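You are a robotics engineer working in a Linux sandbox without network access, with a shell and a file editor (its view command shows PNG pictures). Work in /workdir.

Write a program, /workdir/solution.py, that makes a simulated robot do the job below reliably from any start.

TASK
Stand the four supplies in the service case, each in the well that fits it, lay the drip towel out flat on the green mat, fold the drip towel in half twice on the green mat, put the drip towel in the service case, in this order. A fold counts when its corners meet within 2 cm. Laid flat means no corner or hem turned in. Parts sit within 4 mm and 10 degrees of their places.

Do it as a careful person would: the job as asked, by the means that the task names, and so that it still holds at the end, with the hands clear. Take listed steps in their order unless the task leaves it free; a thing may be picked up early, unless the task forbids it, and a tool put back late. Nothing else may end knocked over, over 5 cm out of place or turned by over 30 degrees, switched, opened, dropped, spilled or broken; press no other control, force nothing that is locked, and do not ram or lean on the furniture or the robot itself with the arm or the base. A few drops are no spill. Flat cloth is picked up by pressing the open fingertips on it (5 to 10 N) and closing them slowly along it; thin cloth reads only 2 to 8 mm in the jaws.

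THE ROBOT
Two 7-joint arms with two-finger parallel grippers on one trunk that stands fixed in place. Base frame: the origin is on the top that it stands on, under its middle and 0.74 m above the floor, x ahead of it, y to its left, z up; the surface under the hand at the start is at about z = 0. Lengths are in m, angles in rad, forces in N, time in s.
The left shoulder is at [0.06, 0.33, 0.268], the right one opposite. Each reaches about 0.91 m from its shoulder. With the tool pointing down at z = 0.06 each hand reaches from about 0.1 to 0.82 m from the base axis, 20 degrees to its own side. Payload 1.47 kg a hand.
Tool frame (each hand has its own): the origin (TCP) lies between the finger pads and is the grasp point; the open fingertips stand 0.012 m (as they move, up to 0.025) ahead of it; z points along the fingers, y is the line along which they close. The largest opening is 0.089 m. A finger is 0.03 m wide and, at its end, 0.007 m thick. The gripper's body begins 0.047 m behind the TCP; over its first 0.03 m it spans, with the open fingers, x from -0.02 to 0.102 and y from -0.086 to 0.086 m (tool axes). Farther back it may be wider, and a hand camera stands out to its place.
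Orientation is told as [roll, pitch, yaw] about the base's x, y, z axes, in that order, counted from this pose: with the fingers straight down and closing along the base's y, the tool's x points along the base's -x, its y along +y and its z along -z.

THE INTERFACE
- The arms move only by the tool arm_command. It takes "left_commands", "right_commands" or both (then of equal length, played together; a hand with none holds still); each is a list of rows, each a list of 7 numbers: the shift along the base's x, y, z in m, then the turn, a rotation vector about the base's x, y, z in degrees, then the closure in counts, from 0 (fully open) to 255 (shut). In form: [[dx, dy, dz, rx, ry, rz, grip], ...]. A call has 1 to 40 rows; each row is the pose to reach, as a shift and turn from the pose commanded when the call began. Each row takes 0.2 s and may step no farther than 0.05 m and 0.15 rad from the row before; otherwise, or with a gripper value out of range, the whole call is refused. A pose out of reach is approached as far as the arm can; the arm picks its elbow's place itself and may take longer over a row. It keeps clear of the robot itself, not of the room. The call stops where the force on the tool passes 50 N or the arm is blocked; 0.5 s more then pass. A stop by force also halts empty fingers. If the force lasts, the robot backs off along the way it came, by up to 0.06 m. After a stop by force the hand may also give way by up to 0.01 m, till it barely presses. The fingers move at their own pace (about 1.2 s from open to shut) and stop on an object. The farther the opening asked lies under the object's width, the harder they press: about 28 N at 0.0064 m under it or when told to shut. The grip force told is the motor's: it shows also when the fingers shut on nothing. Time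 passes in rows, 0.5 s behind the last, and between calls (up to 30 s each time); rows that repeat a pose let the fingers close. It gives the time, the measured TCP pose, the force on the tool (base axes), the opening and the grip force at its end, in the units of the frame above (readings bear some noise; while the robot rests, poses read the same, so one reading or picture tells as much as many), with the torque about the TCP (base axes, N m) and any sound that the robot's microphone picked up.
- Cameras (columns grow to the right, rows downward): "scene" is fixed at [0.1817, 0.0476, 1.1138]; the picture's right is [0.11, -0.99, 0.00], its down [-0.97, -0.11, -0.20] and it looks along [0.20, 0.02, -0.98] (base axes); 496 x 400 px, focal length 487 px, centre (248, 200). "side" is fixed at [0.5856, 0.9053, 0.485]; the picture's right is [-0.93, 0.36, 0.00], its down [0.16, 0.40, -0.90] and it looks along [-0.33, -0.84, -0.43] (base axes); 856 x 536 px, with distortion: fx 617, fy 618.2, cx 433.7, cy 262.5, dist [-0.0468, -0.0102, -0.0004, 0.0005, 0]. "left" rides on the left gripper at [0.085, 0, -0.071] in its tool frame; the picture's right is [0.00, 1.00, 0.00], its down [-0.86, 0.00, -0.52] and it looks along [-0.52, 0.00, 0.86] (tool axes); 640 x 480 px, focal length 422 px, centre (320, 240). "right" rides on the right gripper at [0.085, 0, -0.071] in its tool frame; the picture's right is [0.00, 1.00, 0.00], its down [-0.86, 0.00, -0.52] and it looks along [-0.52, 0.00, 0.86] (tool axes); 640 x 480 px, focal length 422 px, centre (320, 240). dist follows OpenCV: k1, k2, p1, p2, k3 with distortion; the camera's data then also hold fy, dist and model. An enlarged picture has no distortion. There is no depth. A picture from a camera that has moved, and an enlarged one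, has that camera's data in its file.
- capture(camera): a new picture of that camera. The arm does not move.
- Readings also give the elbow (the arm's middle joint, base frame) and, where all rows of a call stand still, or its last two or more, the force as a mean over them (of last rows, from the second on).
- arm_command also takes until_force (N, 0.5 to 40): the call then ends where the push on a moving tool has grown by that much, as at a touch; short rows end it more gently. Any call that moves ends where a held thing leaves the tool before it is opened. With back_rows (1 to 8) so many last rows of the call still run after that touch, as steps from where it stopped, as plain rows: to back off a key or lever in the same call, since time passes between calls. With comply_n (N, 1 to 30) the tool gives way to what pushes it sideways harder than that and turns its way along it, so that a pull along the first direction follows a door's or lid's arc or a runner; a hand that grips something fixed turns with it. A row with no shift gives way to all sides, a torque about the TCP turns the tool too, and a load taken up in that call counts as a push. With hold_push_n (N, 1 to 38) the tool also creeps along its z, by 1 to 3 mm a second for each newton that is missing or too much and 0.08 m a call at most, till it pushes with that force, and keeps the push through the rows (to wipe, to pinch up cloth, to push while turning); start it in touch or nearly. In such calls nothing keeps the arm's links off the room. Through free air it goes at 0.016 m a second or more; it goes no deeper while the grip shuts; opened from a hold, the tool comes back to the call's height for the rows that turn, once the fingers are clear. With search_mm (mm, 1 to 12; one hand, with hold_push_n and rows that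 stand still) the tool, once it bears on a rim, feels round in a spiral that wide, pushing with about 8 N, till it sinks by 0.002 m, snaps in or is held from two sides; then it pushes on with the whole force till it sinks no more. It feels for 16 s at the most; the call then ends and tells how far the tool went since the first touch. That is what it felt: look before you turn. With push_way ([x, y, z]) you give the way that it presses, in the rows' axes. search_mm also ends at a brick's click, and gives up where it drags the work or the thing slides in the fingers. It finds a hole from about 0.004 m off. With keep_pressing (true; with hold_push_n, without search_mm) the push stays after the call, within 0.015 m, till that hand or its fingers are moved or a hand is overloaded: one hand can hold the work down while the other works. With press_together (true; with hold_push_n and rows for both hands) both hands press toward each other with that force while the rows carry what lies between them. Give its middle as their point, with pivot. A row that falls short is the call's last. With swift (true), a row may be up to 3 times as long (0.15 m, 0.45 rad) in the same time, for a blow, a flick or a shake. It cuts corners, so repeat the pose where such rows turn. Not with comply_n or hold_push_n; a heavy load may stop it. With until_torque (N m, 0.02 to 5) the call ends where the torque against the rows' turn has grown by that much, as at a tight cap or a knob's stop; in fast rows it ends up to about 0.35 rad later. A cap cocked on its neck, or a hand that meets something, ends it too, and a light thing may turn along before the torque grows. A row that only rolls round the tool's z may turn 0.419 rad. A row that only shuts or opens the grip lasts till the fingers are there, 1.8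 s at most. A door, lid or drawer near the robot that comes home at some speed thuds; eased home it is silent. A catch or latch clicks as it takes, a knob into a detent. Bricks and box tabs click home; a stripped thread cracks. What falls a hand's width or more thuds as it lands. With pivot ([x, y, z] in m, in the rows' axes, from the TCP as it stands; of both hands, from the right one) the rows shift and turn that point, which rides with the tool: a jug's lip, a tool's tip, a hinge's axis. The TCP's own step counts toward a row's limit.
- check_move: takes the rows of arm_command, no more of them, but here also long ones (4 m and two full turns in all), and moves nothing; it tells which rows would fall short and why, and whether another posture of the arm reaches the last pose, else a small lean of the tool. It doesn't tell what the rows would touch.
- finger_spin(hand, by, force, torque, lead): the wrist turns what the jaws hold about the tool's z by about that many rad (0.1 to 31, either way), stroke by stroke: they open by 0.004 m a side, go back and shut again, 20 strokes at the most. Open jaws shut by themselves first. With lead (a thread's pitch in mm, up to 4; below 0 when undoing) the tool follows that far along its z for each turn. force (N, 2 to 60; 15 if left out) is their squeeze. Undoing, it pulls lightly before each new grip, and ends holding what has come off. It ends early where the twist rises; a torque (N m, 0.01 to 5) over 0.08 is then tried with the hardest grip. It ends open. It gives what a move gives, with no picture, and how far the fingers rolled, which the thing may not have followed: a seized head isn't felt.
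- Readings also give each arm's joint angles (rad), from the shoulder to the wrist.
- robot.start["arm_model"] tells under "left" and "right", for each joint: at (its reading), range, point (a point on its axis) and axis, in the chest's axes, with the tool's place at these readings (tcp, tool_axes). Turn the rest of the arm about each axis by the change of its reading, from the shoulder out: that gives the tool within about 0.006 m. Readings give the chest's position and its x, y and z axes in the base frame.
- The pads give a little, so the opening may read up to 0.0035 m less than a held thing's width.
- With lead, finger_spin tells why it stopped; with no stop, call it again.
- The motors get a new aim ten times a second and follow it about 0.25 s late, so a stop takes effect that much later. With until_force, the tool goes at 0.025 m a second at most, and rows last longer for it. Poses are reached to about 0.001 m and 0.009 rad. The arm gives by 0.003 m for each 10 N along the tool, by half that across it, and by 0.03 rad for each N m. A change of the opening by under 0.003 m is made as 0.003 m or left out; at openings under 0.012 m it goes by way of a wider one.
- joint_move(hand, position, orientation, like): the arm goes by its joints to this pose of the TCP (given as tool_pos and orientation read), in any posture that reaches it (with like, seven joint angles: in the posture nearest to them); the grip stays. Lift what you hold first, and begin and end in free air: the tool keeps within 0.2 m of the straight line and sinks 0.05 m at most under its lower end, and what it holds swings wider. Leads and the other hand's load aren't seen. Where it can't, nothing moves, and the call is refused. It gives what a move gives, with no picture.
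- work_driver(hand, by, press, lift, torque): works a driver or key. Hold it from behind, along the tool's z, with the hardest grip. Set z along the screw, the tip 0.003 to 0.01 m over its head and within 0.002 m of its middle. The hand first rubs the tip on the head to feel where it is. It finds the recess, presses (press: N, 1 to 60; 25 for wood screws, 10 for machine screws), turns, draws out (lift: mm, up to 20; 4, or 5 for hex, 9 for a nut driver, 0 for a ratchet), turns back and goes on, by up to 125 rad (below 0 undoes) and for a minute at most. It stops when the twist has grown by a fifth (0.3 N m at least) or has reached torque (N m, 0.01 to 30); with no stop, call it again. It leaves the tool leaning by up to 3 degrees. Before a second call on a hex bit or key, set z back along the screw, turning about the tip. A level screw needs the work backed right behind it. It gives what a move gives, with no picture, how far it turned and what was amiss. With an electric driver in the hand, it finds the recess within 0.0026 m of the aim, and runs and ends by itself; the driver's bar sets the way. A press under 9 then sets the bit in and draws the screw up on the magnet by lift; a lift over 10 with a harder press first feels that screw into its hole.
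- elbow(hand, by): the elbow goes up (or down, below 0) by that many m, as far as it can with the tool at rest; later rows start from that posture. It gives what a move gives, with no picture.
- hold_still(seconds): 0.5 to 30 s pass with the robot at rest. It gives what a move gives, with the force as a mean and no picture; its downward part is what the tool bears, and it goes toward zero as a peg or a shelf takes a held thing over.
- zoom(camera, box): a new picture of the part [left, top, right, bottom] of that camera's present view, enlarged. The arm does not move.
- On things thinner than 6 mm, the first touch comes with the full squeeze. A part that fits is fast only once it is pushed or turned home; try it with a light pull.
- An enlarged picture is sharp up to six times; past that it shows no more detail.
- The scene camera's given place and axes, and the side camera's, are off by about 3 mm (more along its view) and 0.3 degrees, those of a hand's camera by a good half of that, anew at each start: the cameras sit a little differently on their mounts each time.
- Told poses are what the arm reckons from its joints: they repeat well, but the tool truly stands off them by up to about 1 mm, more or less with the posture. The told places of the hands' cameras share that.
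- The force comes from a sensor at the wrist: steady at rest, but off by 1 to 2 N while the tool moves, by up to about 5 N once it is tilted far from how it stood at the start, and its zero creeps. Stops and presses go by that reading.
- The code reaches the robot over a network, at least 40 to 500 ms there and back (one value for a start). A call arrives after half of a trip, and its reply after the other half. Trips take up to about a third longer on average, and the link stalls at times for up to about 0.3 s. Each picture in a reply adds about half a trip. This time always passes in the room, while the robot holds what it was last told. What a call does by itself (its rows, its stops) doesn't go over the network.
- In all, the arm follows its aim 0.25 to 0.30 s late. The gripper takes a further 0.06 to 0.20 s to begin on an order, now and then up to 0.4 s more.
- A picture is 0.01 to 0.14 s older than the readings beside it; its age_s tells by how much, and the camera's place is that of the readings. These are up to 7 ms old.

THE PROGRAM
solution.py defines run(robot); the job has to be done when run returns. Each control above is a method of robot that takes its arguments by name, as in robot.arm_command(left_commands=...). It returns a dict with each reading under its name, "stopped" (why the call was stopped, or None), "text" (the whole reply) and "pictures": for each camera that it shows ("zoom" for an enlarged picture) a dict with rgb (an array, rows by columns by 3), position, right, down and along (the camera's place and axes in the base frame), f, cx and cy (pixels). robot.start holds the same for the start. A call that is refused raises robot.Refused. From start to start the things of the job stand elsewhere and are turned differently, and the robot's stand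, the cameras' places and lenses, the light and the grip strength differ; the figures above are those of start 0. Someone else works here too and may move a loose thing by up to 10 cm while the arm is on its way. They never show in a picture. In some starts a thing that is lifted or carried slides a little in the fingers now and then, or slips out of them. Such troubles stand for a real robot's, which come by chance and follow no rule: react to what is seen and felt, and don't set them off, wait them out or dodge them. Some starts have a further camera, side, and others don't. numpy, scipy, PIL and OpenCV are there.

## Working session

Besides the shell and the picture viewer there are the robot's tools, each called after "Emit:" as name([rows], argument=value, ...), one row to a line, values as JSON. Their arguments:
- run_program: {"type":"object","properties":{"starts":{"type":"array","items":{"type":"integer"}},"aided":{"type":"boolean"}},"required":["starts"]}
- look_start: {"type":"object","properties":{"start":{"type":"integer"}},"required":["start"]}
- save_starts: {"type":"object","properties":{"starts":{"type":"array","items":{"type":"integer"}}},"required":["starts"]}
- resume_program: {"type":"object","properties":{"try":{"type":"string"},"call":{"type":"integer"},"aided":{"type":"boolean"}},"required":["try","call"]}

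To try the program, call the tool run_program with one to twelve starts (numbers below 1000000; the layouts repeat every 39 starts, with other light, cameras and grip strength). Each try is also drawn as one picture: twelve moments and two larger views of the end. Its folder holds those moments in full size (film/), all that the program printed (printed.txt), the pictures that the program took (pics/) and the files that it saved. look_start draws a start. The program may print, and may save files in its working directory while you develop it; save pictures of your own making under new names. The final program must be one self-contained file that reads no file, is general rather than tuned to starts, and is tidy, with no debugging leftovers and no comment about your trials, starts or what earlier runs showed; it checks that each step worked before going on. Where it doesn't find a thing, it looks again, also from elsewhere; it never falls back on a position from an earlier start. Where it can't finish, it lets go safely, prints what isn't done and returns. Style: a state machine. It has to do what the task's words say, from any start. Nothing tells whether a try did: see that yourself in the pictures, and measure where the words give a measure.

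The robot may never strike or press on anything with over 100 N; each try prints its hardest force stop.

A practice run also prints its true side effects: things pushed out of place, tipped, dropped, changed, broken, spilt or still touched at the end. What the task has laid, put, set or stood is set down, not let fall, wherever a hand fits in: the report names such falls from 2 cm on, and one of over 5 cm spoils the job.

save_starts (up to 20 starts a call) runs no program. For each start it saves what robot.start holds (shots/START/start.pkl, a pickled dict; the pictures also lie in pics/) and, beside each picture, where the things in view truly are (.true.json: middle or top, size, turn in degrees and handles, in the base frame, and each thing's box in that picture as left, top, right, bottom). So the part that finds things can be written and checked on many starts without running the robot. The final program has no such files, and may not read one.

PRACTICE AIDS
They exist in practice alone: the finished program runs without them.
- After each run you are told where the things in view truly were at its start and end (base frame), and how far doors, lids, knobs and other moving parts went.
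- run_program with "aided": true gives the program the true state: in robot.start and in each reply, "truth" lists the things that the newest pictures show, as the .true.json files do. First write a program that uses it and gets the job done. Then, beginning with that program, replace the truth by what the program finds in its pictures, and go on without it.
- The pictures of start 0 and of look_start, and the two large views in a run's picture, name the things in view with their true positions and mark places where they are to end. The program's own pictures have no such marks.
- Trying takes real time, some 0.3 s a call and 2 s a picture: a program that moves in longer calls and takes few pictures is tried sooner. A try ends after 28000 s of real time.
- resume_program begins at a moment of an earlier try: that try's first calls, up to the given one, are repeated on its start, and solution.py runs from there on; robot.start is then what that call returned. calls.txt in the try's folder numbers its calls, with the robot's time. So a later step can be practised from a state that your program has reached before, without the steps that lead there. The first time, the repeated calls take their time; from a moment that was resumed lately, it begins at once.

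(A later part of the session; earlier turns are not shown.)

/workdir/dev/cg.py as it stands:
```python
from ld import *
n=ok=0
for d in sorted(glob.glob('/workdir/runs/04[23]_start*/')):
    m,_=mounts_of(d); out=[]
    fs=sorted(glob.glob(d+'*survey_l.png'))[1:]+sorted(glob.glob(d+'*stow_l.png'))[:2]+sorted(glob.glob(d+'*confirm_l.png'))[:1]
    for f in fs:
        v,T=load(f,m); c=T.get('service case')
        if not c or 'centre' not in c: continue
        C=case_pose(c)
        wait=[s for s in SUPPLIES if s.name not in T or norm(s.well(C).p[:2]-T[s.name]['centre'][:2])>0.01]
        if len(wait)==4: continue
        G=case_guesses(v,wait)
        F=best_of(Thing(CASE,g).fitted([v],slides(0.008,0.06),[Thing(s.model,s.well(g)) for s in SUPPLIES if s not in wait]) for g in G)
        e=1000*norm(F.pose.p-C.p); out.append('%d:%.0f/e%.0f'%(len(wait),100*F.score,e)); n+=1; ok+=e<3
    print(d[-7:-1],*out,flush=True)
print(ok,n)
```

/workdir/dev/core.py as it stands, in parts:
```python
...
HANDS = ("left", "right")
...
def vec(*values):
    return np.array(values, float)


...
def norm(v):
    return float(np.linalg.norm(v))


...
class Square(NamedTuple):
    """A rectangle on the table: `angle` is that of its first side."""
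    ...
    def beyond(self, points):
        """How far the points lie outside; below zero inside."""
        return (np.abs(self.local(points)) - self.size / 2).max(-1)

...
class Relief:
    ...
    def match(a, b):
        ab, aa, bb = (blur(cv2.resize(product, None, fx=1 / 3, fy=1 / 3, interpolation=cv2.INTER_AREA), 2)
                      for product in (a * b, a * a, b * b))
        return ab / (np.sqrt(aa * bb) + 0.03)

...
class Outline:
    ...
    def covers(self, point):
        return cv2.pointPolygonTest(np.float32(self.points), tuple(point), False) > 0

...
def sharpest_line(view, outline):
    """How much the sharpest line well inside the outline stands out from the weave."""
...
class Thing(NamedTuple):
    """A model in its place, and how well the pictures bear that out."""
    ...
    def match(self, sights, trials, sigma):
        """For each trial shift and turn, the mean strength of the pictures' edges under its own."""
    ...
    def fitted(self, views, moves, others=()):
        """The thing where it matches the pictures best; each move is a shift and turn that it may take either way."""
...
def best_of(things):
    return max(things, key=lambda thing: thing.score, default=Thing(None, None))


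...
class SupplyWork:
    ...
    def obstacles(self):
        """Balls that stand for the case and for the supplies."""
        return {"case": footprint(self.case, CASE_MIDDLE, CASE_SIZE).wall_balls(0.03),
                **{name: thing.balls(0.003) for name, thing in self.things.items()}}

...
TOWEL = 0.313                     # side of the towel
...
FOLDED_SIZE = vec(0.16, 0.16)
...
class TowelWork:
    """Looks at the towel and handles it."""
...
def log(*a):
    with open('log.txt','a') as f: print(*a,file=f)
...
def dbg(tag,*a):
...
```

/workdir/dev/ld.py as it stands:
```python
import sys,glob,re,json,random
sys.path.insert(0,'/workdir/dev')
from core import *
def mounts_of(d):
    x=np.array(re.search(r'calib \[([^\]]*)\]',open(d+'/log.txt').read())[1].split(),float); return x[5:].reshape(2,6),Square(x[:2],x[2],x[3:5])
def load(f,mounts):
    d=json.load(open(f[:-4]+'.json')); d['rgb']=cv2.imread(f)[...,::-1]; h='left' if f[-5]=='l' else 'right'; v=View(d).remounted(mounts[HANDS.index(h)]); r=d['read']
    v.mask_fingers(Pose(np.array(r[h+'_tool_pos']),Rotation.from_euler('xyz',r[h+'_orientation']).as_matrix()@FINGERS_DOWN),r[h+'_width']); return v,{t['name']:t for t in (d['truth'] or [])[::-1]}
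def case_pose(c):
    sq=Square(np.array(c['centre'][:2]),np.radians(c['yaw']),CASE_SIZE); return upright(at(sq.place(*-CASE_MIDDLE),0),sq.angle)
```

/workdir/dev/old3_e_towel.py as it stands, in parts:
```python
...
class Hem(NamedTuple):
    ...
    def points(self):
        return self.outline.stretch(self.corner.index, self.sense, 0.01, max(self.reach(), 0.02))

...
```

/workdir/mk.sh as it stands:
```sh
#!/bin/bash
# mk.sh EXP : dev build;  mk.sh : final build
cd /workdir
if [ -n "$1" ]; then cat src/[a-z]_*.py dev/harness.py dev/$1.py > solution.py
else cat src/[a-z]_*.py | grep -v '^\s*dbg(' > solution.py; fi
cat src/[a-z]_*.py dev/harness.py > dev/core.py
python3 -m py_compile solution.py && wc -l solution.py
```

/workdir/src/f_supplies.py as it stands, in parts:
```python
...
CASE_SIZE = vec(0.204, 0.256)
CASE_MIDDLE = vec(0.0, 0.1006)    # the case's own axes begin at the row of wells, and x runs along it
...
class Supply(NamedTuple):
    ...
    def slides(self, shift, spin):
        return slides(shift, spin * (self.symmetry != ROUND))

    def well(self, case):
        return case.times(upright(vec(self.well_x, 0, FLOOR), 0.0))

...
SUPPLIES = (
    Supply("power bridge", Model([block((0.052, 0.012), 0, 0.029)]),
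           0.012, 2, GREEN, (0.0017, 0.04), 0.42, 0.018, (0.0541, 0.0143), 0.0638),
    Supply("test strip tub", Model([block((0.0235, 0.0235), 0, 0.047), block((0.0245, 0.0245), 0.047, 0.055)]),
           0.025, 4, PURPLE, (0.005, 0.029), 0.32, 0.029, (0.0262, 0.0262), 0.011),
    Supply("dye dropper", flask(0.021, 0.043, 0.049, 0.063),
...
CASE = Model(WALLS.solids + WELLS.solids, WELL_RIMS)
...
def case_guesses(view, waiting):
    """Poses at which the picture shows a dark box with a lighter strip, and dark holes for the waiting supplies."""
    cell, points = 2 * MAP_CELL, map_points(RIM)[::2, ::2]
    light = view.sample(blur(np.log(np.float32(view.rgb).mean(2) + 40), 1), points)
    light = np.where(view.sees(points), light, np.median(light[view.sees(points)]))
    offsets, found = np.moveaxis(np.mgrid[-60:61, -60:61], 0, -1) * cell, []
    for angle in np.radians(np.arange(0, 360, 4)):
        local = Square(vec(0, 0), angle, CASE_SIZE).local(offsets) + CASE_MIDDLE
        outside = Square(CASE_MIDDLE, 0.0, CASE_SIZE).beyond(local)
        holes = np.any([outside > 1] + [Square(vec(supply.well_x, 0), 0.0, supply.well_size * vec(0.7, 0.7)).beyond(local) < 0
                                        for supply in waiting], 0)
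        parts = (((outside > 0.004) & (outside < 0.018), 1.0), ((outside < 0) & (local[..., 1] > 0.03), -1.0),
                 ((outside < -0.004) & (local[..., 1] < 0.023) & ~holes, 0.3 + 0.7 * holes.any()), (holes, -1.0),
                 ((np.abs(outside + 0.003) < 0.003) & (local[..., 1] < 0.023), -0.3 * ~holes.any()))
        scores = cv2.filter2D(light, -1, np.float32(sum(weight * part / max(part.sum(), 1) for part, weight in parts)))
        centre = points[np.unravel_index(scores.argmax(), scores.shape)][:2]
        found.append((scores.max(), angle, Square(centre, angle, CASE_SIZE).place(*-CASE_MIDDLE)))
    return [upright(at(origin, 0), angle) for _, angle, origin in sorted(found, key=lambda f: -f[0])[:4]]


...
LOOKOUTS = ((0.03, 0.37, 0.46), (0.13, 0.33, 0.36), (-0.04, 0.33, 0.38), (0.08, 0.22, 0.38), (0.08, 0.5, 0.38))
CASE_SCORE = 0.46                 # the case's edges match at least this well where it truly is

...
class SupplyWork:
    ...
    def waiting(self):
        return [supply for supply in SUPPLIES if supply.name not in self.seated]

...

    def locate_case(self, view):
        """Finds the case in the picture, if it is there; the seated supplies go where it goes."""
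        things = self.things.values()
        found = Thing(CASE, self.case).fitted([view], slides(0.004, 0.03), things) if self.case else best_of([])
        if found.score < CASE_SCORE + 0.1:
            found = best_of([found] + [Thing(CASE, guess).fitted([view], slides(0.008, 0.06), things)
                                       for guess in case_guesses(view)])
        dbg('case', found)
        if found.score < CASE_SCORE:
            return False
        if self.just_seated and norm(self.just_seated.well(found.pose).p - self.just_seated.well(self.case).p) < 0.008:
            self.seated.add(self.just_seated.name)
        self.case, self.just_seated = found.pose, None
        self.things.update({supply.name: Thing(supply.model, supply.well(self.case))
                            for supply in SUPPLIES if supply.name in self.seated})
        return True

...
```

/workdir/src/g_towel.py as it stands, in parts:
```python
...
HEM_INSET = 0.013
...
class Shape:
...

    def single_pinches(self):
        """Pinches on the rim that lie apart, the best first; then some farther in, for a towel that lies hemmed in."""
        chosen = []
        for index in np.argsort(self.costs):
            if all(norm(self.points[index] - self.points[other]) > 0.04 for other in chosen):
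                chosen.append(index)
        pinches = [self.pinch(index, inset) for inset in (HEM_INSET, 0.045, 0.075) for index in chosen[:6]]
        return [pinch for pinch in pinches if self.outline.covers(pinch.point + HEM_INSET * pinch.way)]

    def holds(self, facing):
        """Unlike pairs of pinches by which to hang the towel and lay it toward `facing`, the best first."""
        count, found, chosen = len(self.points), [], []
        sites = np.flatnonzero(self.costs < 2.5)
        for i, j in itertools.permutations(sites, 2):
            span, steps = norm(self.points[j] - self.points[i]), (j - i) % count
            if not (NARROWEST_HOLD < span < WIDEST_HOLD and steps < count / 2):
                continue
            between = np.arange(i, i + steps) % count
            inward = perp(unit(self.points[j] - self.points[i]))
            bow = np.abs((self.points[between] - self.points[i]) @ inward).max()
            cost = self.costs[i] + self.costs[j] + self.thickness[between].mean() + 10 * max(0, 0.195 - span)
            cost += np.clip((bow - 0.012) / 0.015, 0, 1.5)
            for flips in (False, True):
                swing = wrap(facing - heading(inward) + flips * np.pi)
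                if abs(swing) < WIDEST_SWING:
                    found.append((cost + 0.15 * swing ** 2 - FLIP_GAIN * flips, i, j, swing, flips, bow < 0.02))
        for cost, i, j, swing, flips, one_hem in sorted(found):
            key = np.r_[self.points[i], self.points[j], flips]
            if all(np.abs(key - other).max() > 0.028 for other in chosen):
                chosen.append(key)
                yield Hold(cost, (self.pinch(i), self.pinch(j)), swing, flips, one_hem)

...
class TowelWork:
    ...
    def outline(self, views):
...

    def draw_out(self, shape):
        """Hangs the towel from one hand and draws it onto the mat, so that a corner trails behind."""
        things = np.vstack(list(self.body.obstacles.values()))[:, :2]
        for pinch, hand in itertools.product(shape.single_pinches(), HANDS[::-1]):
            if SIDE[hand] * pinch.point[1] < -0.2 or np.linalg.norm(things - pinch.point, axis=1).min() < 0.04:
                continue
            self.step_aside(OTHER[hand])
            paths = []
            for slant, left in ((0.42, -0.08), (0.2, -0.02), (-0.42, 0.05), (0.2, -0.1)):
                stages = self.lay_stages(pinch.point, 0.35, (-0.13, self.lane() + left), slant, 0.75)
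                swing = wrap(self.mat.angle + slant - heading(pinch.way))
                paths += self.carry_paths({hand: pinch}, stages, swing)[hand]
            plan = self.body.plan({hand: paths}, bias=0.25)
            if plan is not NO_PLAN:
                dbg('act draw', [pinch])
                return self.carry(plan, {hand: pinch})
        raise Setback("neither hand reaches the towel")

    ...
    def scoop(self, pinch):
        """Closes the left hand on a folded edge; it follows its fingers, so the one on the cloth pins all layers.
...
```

```bash
cd /workdir; python3 - <<'EOF'
p='src/f_supplies.py'; s=open(p).read()
old=s[s.index("    offsets, found = np.moveaxis(np.mgrid[-60:61"):s.index("        scores = cv2.filter2D(light, -1")]
new='''    offsets, empty, found = np.moveaxis(np.mgrid[-60:61, -60:61], 0, -1) * cell, len(waiting) / len(SUPPLIES), []
    for angle in np.radians(np.arange(0, 360, 4)):
        local = Square(vec(0, 0), angle, CASE_SIZE).local(offsets) + CASE_MIDDLE
        outside, holes = Square(CASE_MIDDLE, 0.0, CASE_SIZE).beyond(local), np.zeros(local.shape[:2], bool)
        for supply in waiting:
            holes |= Square(vec(supply.well_x, 0), 0.0, supply.well_size * vec(0.7, 0.7)).beyond(local) < 0
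        head = (outside < 0) & (local[..., 1] < 0.023)
        parts = (((outside > 0.004) & (outside < 0.018), 1), ((outside < 0) & (local[..., 1] > 0.03), -1), (holes, -empty),
                 (head & (outside < -0.004) & ~holes, 0.3 + 0.7 * empty), (head & (outside > -0.006), 0.3 * (empty - 1)))
'''
s=s.replace(old,new)
old=s[s.index("    def locate_case(self, view):"):s.index("        if self.just_seated and")]
new='''    def seated_in(self, case):
        return {supply.name: Thing(supply.model, supply.well(case)) for supply in SUPPLIES if supply.name in self.seated}

    def locate_case(self, view):
        """Finds the case in the picture, if it is there; the seated supplies go where it goes."""
        def near(pose, shift):
            return Thing(CASE, pose).fitted([view], slides(shift, 7.5 * shift), {**self.things, **self.seated_in(pose)}.values())

        found = near(self.case, 0.004) if self.case else best_of([])
        if found.score < CASE_SCORE + 0.1:
            found = best_of([found] + [near(guess, 0.008) for guess in case_guesses(view, self.waiting())
                                       if not self.case or norm(guess.p - self.case.p) < FARTHEST_SHOVE])
        dbg('case', found)
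        if found.score < CASE_SCORE:
            return False
'''
s=s.replace(old,new)
s=s.replace('''        self.things.update({supply.name: Thing(supply.model, supply.well(self.case))
                            for supply in SUPPLIES if supply.name in self.seated})
''','''        self.things.update(self.seated_in(self.case))
''')
s=s.replace('''CASE_SCORE = 0.46 ''','''FARTHEST_SHOVE = 0.16             # the case is sought no farther than this from where it was last seen
CASE_SCORE = 0.46 ''')
open(p,'w').write(s)
EOF
./mk.sh exp22; cd dev; sed -i 's/04\[23\]_start/043_start/' cg.py; time python3 cg.py
```

```text
2190 solution.py
179784 3:72/e2 2:71/e0 1:70/e0 0:69/e0 0:70/e0 0:67/e0
282234 3:62/e0 2:61/e0 1:61/e0 0:60/e0 0:60/e1 0:58/e1 0:60/e1
349946 3:61/e1 2:61/e1 1:60/e1 0:59/e1 0:57/e1 0:57/e1 0:57/e1
446570 3:68/e1 3:58/e1 2:65/e2 2:57/e1 1:65/e1 0:64/e1 0:62/e1 0:65/e2
663555 3:29/e184 2:27/e157 1:56/e1 0:55/e1 0:57/e0 0:56/e0
689817 3:62/e2 3:53/e2 2:62/e2 2:52/e2 1:61/e2 0:58/e2 0:58/e2 0:59/e2 0:56/e2
747335 3:66/e0 2:65/e0 1:63/e1 0:63/e1 0:63/e1 0:60/e1
790955 3:16/e218 2:21/e162 2:57/e0 1:9/e222 1:56/e1 0:36/e1 0:53/e1 0:55/e2 0:55/e2
804766 3:62/e0 2:63/e0 1:62/e0 0:60/e0 0:61/e0 0:61/e0
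828803 3:60/e0 2:60/e1 1:60/e1 0:56/e1 0:60/e0 0:56/e1 0:43/e202
898339 3:66/e1 2:66/e1 1:67/e0 0:65/e1 0:63/e1 0:63/e1
947609 3:66/e1 2:66/e1 1:65/e1 0:65/e1 0:65/e2 0:63/e1 0:63/e1
78 84
real	1m54.775s
user	2m13.547s
sys	0m6.180s
```

```bash
cd /workdir; sed -n '/    def stow/,/    def lies_in/p' dev/src_bak_ctx12/g_towel.py; grep -n "stow(" dev/src_bak_ctx12/h_job.py
```

```text
    def stow(self, shape, tray, inset):
        """Takes the folded towel by its last fold and tows it in over a wall of the compartment."""
        body, inward = self.body, along(shape.outline.box.angle)
        pinch = Pinch(shape.middle_pinch(perp(inward), 1, inset, 0.0).point, inward, inset + 0.014)
        ways = sorted((along(tray.angle + quarter * np.pi / 2) for quarter in (0, 2, -1)),
                      key=lambda way: -way @ along(self.mat.angle + 1.8))
        self.step_aside("right")
        aside, tilt = at(-inward * pinch.opening / 2, 0), turn(-0.1 * at(perp(inward), 0))
        paths = [[Pose(pose.p + aside, tilt @ pose.R) for pose in path[:2]] + path[2:] for way in ways[:2] for path in
                 self.carry_paths({"left": pinch}, tow(pinch.point, -inward, tray, way), 1.0, (0, 0.5, 1))["left"]]
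        walls = body.obstacles.pop("case")
        plan = body.plan({"left": paths}, bias=0.3)
        body.obstacles["case"] = walls
        dbg('act stow', [pinch])
        body.enter(plan)
        body.grips["left"] = closure(pinch.opening)
        self.touch_down(plan.leg(1, 2))
        self.scoop(pinch)
        dbg('pinched', ['left'])
        if self.holds_all_layers("left"):
            body.haul(plan.leg(2, 3), 0.025)
        if not self.holds_all_layers("left"):
            raise Setback("the fingers did not catch all layers cleanly")
        body.haul(plan.leg(3, -2), 0.03)
        self.let_go(plan)

    def scoop(self, pinch):
        """Closes the left hand on a folded edge; it follows its fingers, so the one on the cloth pins all layers."""
        body = self.body
        openings = [pinch.opening] * 4 + list(np.linspace(pinch.opening, 0.014, 7)) + [0.0] * 3
        rows = [body.pose("left").shifted(at(pinch.way * (pinch.opening - opening) / 2, 0)) for opening in openings]
        body.command({"left": rows[:1] + rows}, [closure(opening) for opening in openings], hold_push_n=6.0)

    def lies_in(self, tray):
150:    def stow(self):
154:        self.towel.stow(self.shape, self.supplies.compartment(), inset)
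```

```bash
cd /workdir; python3 - <<'EOF'
p='src/g_towel.py'; s=open(p).read(); o=open('dev/src_bak_ctx12/g_towel.py').read()
cut=lambda t:t[t.index('    def scoop(self'):t.index('    def lies_in')]
s=s.replace(cut(s),cut(o))
old=s[s.index('    def single_pinches(self):'):s.index('    def holds(self, facing)')]
new='''    def single_pinches(self, insets):
        """Pinches that lie apart at each of these distances from the rim, the best first."""
        chosen = []
        for index in np.argsort(self.costs):
            if all(norm(self.points[index] - self.points[other]) > 0.04 for other in chosen):
                chosen.append(index)
        pinches = [self.pinch(index, inset) for inset in insets for index in chosen[:6]]
        return [pinch for pinch in pinches if self.outline.covers(pinch.point + HEM_INSET * pinch.way)]

'''
s=s.replace(old,new)
s=s.replace('''    def draw_out(self, shape):
        """Hangs the towel from one hand and draws it onto the mat, so that a corner trails behind."""
        things = np.vstack(list(self.body.obstacles.values()))[:, :2]
        for pinch, hand in itertools.product(shape.single_pinches(), HANDS[::-1]):''','''    def draw_out(self, shape, tray):
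        """Hangs the towel from one hand and draws it onto the mat, so that a corner trails behind.

        In the tray both fingers are set well on the cloth, as one on the bare floor would shove the case.
        """
        things = np.vstack(list(self.body.obstacles.values()))[:, :2]
        insets = (0.06, 0.075, 0.045) if tray.beyond(shape.outline.centre) < 0 else (HEM_INSET, 0.045, 0.075)
        for pinch, hand in itertools.product(shape.single_pinches(insets), HANDS[::-1]):''')
open(p,'w').write(s)
EOF
for f in runs/04[123]_start*/log.txt; do grep -E "^(stowed|lies in|fills|verdict)" $f | grep -A2 "^stowed" | grep -v "^--" | python3 -c "
import sys,re
L=sys.stdin.read().split('\n')
for i,l in enumerate(L):
    if l.startswith('stowed') and ' d [' in l:
        q=max(eval(re.search(r' d (\[[^\]]*\])',l)[1])); print('%2d'%q,'$f'[5:20],re.search(r'top \S+',l)[0],L[i+1][7:].replace('True ','')[:6],re.sub(r'(\.\d{3})\d+',r'\1',L[i+1][L[i+1].index('['):]),re.sub(r'(\.\d{3})\d+',r'\1',L[i+2]) if L[i+2].startswith('fills') else '')
"; done | sort -n
```

```text
 4 042_start150072 top 0.031  0.006 [0.165 0.163] 0.265 1.913 fills [0.005 0.003] [0.007 0.007 0.004 0.004] 0.005
 7 041_start920957 top 0.022  -0.00 [0.168 0.168] 0.274 fills [0.008 0.008] [0.007 0.006 0.005 0.006] 0.004
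 7 043_start349946 top 0.019  -0.00 [0.167 0.168] 0.274 1.960 fills [0.007 0.008] [0.007 0.005 0.006 0.004] 0.005
 8 041_start333845 top 0.02  -0.00 [0.166 0.166] 0.271 fills [0.006 0.006] [0.007 0.002 0.006 0.003] 0.004
 8 043_start689817 top 0.019  -0.01 [0.169 0.165] 0.275 2.168 fills [0.009 0.005] [0.003 0.007 0.005 0.005] 0.004
 9 043_start282234 top 0.032  -0.00 [0.17  0.143] 0.229 2.199 fills [ 0.01  -0.017] [0.005 0.005 0.017 0.005] 0.012
10 041_start529139 top 0.028  0.001 [0.165 0.163] 0.266 fills [0.005 0.003] [0.003 0.007 0.006 0.003] 0.004
10 042_start856153 top 0.028  0.008 [0.167 0.165] 0.267 1.902 fills [0.005 0.005] [0.006 0.003 0.004 0.005] 0.005
11 041_start525917 top 0.019  -0.00 [0.166 0.168] 0.271 fills [0.006 0.008] [0.007 0.005 0.005 0.003] 0.005
11 041_start745776 top 0.023  -0.00 [0.165 0.168] 0.272 fills [0.005 0.008] [0.006 0.004 0.006 0.004] 0.003
11 042_start351946 top 0.029  0.004 [0.167 0.167] 0.273 1.803 fills [0.007 0.007] [0.004 0.007 0.006 0.005] 0.005
11 043_start446570 top 0.02  -0.01 [0.165 0.166] 0.273 1.885 fills [0.005 0.006] [0.004 0.007 0.003 0.004] 0.004
12 041_start401247 top 0.02  -0.00 [0.163 0.17 ] 0.269 fills [0.003 0.01 ] [0.006 0.006 0.005 0.006] 0.006
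12 042_start903810 top 0.025  0.000 [0.165 0.166] 0.268 2.461 fills [0.005 0.006] [0.007 0.006 0.004 0.007] 0.004
12 043_start179784 top 0.02  -0.00 [0.163 0.17 ] 0.272 1.736 fills [0.003 0.01 ] [0.005 0.004 0.004 0.005] 0.003
15 042_start181302 top 0.025  -0.00 [0.164 0.169] 0.269 2.072 fills [0.004 0.009] [0.008 0.008 0.006 0.003] 0.007
17 043_start828803 top 0.024  -0.01 [0.165 0.171] 0.271 8.113 fills [0.005 0.011] [0.01  0.009 0.007 0.006] 0.008
17 043_start898339 top 0.027  0.005 [0.167 0.171] 0.273 5.083 fills [0.007 0.011] [0.01  0.01  0.008 0.006] 0.007
19 043_start947609 top 0.027  -0.00 [0.171 0.171] 0.279 2.435 fills [0.011 0.011] [0.012 0.007 0.011 0.01 ] 0.009
20 043_start790955 top 0.028  -0.00 [0.167 0.17 ] 0.271 3.432 fills [0.007 0.01 ] [0.006 0.009 0.01  0.01 ] 0.008
21 043_start689817 top 0.029  -7.86 [0.166 0.168] 0.271 14.335 fills [0.006 0.008] [0.008 0.007 0.005 0.006] 0.005
22 042_start324273 top 0.026  -0.00 [0.17  0.168] 0.275 9.685 fills [0.01  0.008] [0.009 0.009 0.005 0.01 ] 0.008
23 042_start70974/ top 0.028  -0.00 [0.176 0.165] 0.275 2.934 fills [0.016 0.005] [0.012 0.009 0.013 0.005] 0.011
24 043_start663555 top 0.028  -0.01 [0.17  0.168] 0.270 5.289 fills [0.01  0.008] [0.011 0.008 0.003 0.008] 0.008
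25 043_start282234 top 0.027  -0.00 [0.166 0.169] 0.267 10.534 fills [0.006 0.009] [0.009 0.009 0.003 0.006] 0.008
26 043_start747335 top 0.025  0.001 [0.175 0.17 ] 0.279 15.138 fills [0.015 0.01 ] [0.008 0.013 0.014 0.008] 0.012
27 043_start349946 top 0.027  -0.00 [0.176 0.169] 0.281 4.803 fills [0.016 0.009] [0.015 0.011 0.004 0.014] 0.012
28 042_start793640 top 0.025  0.003 [0.177 0.171] 0.280 4.940 fills [0.017 0.011] [0.012 0.01  0.016 0.008] 0.014
35 041_start531812 top 0.027  -0.00 [0.178 0.175] 0.284 fills [0.018 0.015] [0.023 0.01  0.009 0.019] 0.018
```

```bash
cd /workdir; cat > dev/qt.py <<'EOF'
import sys,re,glob,numpy as np
R=[]
for f in sorted(sum([glob.glob(f'runs/{r}_start*/log.txt') for r in sys.argv[2:]],[])):
    L=open(f).read().split('\n'); prev=None
    for i,l in enumerate(L):
        if l.startswith('STATE') and l.split()[1]!='INSPECT': prev=l.split()[1]
        if l.startswith('towel ') and ' d [' in l and prev==sys.argv[1]:
            d=sorted(eval(re.search(r' d (\[[^\]]*\])',l)[1])); q=d[-1] if prev!='FOLD_ONCE' else d[1]
            F=[x for x in L[i+1:i+5] if x.startswith('fills')]
            if F and q<60:
                n=[float(x) for x in re.findall(r'-?\d+\.\d*(?:e-?\d+)?',F[-1])]
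                R.append((q,f[5:20],re.search(r' z (\[[^\]]*\])',l)[1],[round(1000*x) for x in n]))
for r in sorted(R): print(*r)
EOF
python3 dev/qt.py FOLD_AGAIN 041 042 043; echo; python3 dev/qt.py FOLD_ONCE 041 042 043 | tail -22
```

```text
8 042_start324273 [15, 1, 1, 9] [6, 5, 5, 5, 9, 7, 6]
8 043_start663555 [19, 3, 5, 7] [4, 10, 4, 9, 9, 8, 9]
9 041_start401247 [1, 3, 4, 6] [2, 7, 2, 11, 7, 6, 10]
9 041_start777552 [2, 1, 8, 3] [4, 7, 3, 12, 6, 5, 11]
9 043_start689817 [1, 3, 7, 7] [6, 9, 3, 11, 5, 6, 9]
10 042_start150072 [6, 5, 3, 1] [2, 5, 3, 8, 6, 5, 6]
10 042_start351946 [6, 1, 3, 4] [4, 7, 2, 11, 7, 5, 9]
10 043_start689817 [3, 6, 1, 1] [5, 6, 8, 4, 7, 8, 5]
11 041_start333845 [1, 2, 5, 5] [3, 3, 6, 7, 4, 5, 4]
11 041_start973978 [1, 10, 13, 1] [5, 8, 2, 11, 8, 5, 9]
11 042_start181302 [1, 6, 3, 1] [5, 4, 6, 7, 9, 2, 6]
11 043_start747335 [2, 4, 6, 1] [4, 10, 3, 13, 8, 4, 10]
12 042_start856153 [1, 2, 4, 5] [3, 10, 2, 12, 5, 7, 11]
12 043_start282234 [1, 6, 2, 1] [6, 2, 6, 9, 7, 5, 7]
12 043_start446570 [3, 5, 2, 3] [3, 3, 6, 6, 6, 4, 4]
13 041_start251166 [3, 1, 5, 4] [6, 4, 8, 9, 6, 8, 7]
13 041_start920957 [18, 5, 1, 1] [6, 4, 2, 10, 6, 6, 7]
13 042_start169979 [1, 7, 2, 1] [9, 5, 8, 5, 9, 12, 9]
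13 042_start793640 [1, 1, 8, 3] [7, 5, 9, 8, 7, 8, 6]
13 042_start903810 [1, 3, 7, 6] [4, 9, 1, 12, 6, 6, 11]
13 043_start349946 [1, 2, 3, 6] [4, 6, 2, 11, 5, 5, 8]
13 043_start349946 [3, 4, 4, 1] [3, 12, 10, 10, 11, 8, 9]
13 043_start790955 [15, 8, 2, 1] [1, 4, 2, 8, 7, 6, 6]
14 041_start463557 [3, 4, 7, 1] [3, 1, 5, 5, 5, 7, 5]
14 041_start529139 [2, 8, 1, 2] [3, 3, 5, 5, 10, 7, 8]
14 042_start169979 [3, 1, 7, 5] [8, 12, 4, 16, 7, 7, 14]
14 043_start947609 [1, 3, 4, 1] [6, 2, 5, 7, 9, 3, 6]
15 041_start401247 [2, 1, 1, 6] [6, 5, 3, 10, 9, 7, 8]
15 041_start525917 [1, 5, 3, 1] [2, 6, 3, 7, 8, 7, 7]
15 041_start531812 [4, 1, 15, 11] [6, 5, 6, 9, 6, 10, 10]
15 042_start217321 [1, 1, 3, 7] [9, 9, 11, 13, 8, 10, 10]
15 042_start70974/ [3, 1, 5, 5] [3, 8, 4, 7, 12, 9, 10]
15 042_start735965 [3, 4, 16, 1] [3, 4, 2, 7, 5, 5, 6]
15 043_start898339 [3, 8, 3, 3] [7, 3, 9, 7, 8, 10, 7]
16 041_start745776 [1, 18, 11, 2] [5, 5, 4, 7, 8, 9, 6]
16 042_start217321 [1, 7, 2, 1] [6, 13, 4, 15, 7, 9, 15]
16 043_start828803 [1, 6, 2, 1] [5, 8, 3, 11, 7, 10, 10]
17 043_start179784 [1, 5, 5, 1] [7, 1, 9, 6, 8, 9, 7]
19 042_start181302 [7, 1, 2, 5] [2, 11, 3, 16, 7, 5, 14]
19 042_start856153 [1, 2, 5, 3] [6, 9, 2, 14, 7, 7, 12]
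19 043_start804766 [3, 5, 1, 2] [9, 2, 10, 7, 5, 11, 9]
19 043_start947609 [5, 1, 1, 3] [1, 8, 3, 14, 6, 7, 11]
21 043_start828803 [3, 5, 1, 2] [9, 5, 1, 9, 10, 8, 7]
22 041_start392713 [1, 2, 5, 3] [11, 3, 11, 7, 8, 11, 8]
22 041_start777552 [2, 4, 1, 3] [10, 1, 9, 9, 9, 11, 8]
22 043_start282234 [2, 1, 1, 4] [9, 4, 8, 7, 9, 4, 7]
25 043_start804766 [8, 4, 3, 4] [6, 2, 11, 6, 8, 9, 8]
44 043_start790955 [1, 1, 11, 11] [9, 10, 2, 12, 22, 17, 17]
45 043_start446570 [1, 3, 1, 10] [18, 13, 6, 15, 20, 27, 23]
45 043_start898339 [1, 5, 1, 1] [15, 2, 22, 10, 9, 11, 18]
55 042_start390472 [1, 1, 1, 1] [21, 24, 28, 30, 22, 2, 25]

6 043_start947609 [3, 4, 1, 1] [2, 3, 5, 6, 5, 5, 5]
7 041_start531812 [1, 3, 13, 10] [0, 1, 3, 5, 6, 7, 6]
7 042_start181302 [2, 3, 1, 1] [4, 3, 7, 6, 8, 5, 7]
7 042_start181302 [5, 2, 1, 4] [3, 5, 6, 6, 11, 10, 8]
7 043_start282234 [3, 3, 1, 2] [2, 4, 5, 6, 6, 6, 5]
7 043_start446570 [1, 1, 3, 9] [2, 4, 8, 4, 6, 4, 5]
7 043_start790955 [1, 2, 8, 5] [1, 3, 5, 5, 3, 6, 5]
8 041_start401247 [2, 12, 1, 1] [0, 2, 5, 5, 6, 6, 5]
8 042_start217321 [4, 1, 1, 4] [0, 7, 6, 11, 15, 5, 12]
8 042_start390472 [1, 2, 5, 3] [2, 3, 6, 3, 9, 6, 8]
9 043_start689817 [1, 3, 6, 4] [2, 5, 5, 16, 5, 6, 12]
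9 043_start804766 [3, 2, 1, 1] [5, 3, 8, 4, 5, 8, 6]
9 043_start828803 [1, 3, 4, 1] [2, 6, 6, 7, 8, 5, 6]
9 043_start947609 [1, 1, 3, 11] [2, 5, 5, 5, 6, 7, 5]
10 041_start392713 [1, 3, 5, 3] [1, 6, 4, 9, 16, 8, 14]
10 041_start401247 [1, 2, 4, 3] [1, 3, 8, 11, 5, 3, 9]
10 041_start463557 [6, 3, 1, 4] [-2, 5, 4, 15, 4, 2, 10]
10 041_start777552 [1, 3, 5, 1] [2, 6, 6, 7, 8, 8, 6]
11 042_start793640 [1, 3, 3, 1] [-1, 6, 10, 16, 6, 6, 14]
11 043_start282234 [1, 1, 3, 3] [2, 3, 5, 5, 6, 5, 5]
12 041_start777552 [1, 3, 3, 1] [3, 6, 5, 7, 10, 11, 9]
17 041_start973978 [1, 2, 1, 1] [0, 7, 3, 6, 20, 11, 14]
```

```bash
cd /workdir; ./mk.sh exp22; cat > dev/sl.py <<'EOF'
from ld import *
import core
core.dbg=lambda *a:None
class B: obstacles={}
R=[]
for f in sorted(glob.glob('/workdir/runs/04[123]_start*/log.txt')):
    d=f[:-7]; m,mat=mounts_of(d); L=open(f).read().split('\n'); prev=None; pics=[]
    for i,l in enumerate(L):
        if l.startswith('STATE') and l.split()[1]!='INSPECT': prev=l.split()[1]
        if re.match(r'  #\d+ x\d+',l): pics.append(l.split()[1])
        if l.startswith('towel ') and ' d [' in l and prev=='FOLD_AGAIN':
            q=max(eval(re.search(r' d (\[[^\]]*\])',l)[1]))
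            if q>50: continue
            V=[load(d+p+'.png',m)[0] for p in pics[-2:]]; w=TowelWork(B()); w.mat=mat; o,_=w.outline(V)
            uv=[x for x in L[i+1:i+3] if x.startswith('uv')]
            R.append((q,d[-7:-1],[round(float(sharpest_line(v,o)),1) for v in V],np.round((o.box.size-FOLDED_SIZE)*1000),round(o.area/TOWEL**2,3),uv[0][3:]))
for r in sorted(R,key=lambda r:r[0]): print(*r)
EOF
cd dev; python3 sl.py
```

```text
2189 solution.py
8 324273 [1.8, 1.8] [6. 5.] 0.263 [[73, 78], [72, 75], [81, 76], [79, 73]]
8 663555 [2.0, 1.9] [ 3. 10.] 0.264 [[74, 76], [74, 72], [79, 73], [79, 70]]
9 401247 [1.9, 1.9] [2. 8.] 0.257 [[74, -86], [79, -79], [82, -81], [75, -82]]
9 777552 [1.9, 2.1] [4. 8.] 0.261 [[83, -78], [74, -79], [76, -84], [80, -79]]
9 689817 [1.9, 1.8] [6. 9.] 0.269 [[73, -82], [79, -76], [81, -77], [73, -80]]
10 150072 [1.7, 1.9] [2. 5.] 0.259 [[77, -80], [78, -77], [76, -81], [68, -80]]
10 351946 [2.0, 2.1] [4. 7.] 0.262 [[76, -84], [70, -79], [80, -82], [80, -79]]
10 689817 [1.9, 1.7] [6. 5.] 0.269 [[79, 77], [72, 81], [74, 80], [78, 73]]
11 333845 [1.9, 1.7] [2. 3.] 0.26 [[75, -80], [80, -71], [80, -78], [74, -80]]
11 973978 [2.1, 1.7] [4. 9.] 0.263 [[80, -80], [78, -80], [76, -83], [69, -81]]
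11 181302 [2.0, 1.8] [6. 4.] 0.262 [[75, 78], [72, 82], [82, 77], [81, 75]]
11 747335 [2.2, 1.7] [4. 9.] 0.263 [[81, -84], [80, -78], [76, -85], [70, -83]]
12 856153 [1.7, 1.7] [ 3. 10.] 0.261 [[73, -85], [80, -75], [81, -77], [77, -79]]
12 282234 [1.8, 2.0] [6. 3.] 0.261 [[71, 81], [69, 82], [81, 78], [78, 74]]
12 446570 [1.8, 2.0] [3. 3.] 0.261 [[81, 76], [76, 78], [70, 81], [76, 78]]
13 251166 [2.0, 2.0] [6. 4.] 0.263 [[78, -77], [70, -75], [73, -84], [80, -73]]
13 920957 [1.9, 1.8] [6. 4.] 0.265 [[71, -82], [80, -76], [82, -76], [73, -77]]
13 169979 [2.0, 2.0] [10.  5.] 0.265 [[71, 77], [71, 77], [83, 72], [78, 71]]
13 793640 [1.9, 1.9] [6. 6.] 0.266 [[81, -75], [70, -79], [75, -80], [81, -72]]
13 903810 [1.8, 1.9] [4. 9.] 0.261 [[71, -84], [79, -74], [81, -79], [74, -84]]
13 349946 [1.9, 1.8] [3. 6.] 0.258 [[76, -80], [81, -73], [83, -79], [73, -83]]
13 349946 [1.8, 18.7] [ 3. 12.] 0.265 [[81, 73], [81, 75], [72, 83], [76, 70]]
13 790955 [1.9, 2.1] [-0.  4.] 0.252 [[75, -77], [80, -75], [76, -81], [68, -80]]
14 463557 [2.2, 2.5] [4. 2.] 0.259 [[82, 76], [81, 74], [75, 78], [68, 78]]
14 529139 [2.1, 1.8] [3. 3.] 0.258 [[81, -74], [72, -76], [69, -82], [73, -77]]
14 169979 [2.0, 1.8] [ 8. 12.] 0.266 [[82, -82], [71, -84], [75, -87], [84, -80]]
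14 947609 [2.1, 2.1] [6. 2.] 0.259 [[82, 78], [80, 77], [75, 80], [68, 77]]
15 401247 [1.8, 1.8] [5. 5.] 0.259 [[83, -79], [79, -77], [70, -86], [71, -82]]
15 525917 [1.8, 1.9] [2. 4.] 0.257 [[69, -83], [77, -78], [83, -75], [78, -75]]
15 531812 [1.9, 1.9] [6. 6.] 0.259 [[80, 72], [66, 74], [75, 73], [80, 70]]
15 217321 [1.8, 11.1] [8. 8.] 0.268 [[70, 75], [78, 70], [80, 73], [66, 80]]
15 t70974 [4.1, 2.5] [3. 7.] 0.261 [[80, -75], [71, -74], [68, -84], [77, -77]]
15 735965 [1.8, 1.7] [3. 4.] 0.26 [[79, -80], [81, -74], [69, -82], [71, -77]]
15 898339 [2.0, 1.8] [7. 3.] 0.263 [[68, 78], [72, 77], [82, 71], [79, 74]]
16 745776 [1.8, 2.0] [4. 5.] 0.263 [[66, -83], [68, -76], [78, -73], [77, -76]]
16 217321 [1.9, 2.4] [ 6. 12.] 0.267 [[66, -87], [74, -81], [79, -79], [77, -80]]
16 828803 [1.7, 1.8] [6. 7.] 0.262 [[68, -83], [72, -84], [83, -76], [82, -75]]
17 179784 [2.1, 1.9] [7. 2.] 0.261 [[69, -81], [72, -76], [83, -73], [81, -68]]
19 181302 [2.0, 1.9] [ 2. 11.] 0.257 [[76, -81], [63, -85], [79, -86], [79, -76]]
19 856153 [1.7, 1.8] [ 5. 10.] 0.262 [[84, -78], [65, -83], [74, -83], [81, -76]]
19 804766 [2.4, 1.9] [9. 2.] 0.267 [[83, -69], [69, -79], [70, -81], [82, -67]]
19 947609 [1.9, 1.8] [1. 8.] 0.257 [[75, -79], [61, -85], [80, -80], [79, -77]]
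21 828803 [1.9, 2.1] [9. 6.] 0.268 [[85, -77], [65, -84], [71, -82], [82, -72]]
22 392713 [2.0, 1.9] [10.  3.] 0.269 [[85, 72], [66, 82], [73, 80], [85, 69]]
22 777552 [4.2, 1.7] [10.  1.] 0.264 [[85, 72], [63, 76], [68, 79], [72, 79]]
22 282234 [1.9, 1.8] [9. 4.] 0.264 [[85, 75], [80, 75], [72, 80], [64, 82]]
25 804766 [3.7, 1.9] [7. 2.] 0.26 [[71, -78], [59, -81], [83, -73], [74, -74]]
44 790955 [2.0, 7.3] [ 9. 10.] 0.26 [[86, -64], [48, -86], [66, -84], [69, -79]]
45 446570 [5.4, 7.8] [18. 13.] 0.27 [[88, -59], [58, -80], [54, -87], [59, -73]]
45 898339 [2.7, 2.3] [15.  3.] 0.262 [[51, 83], [67, 73], [88, 57], [63, 71]]
```

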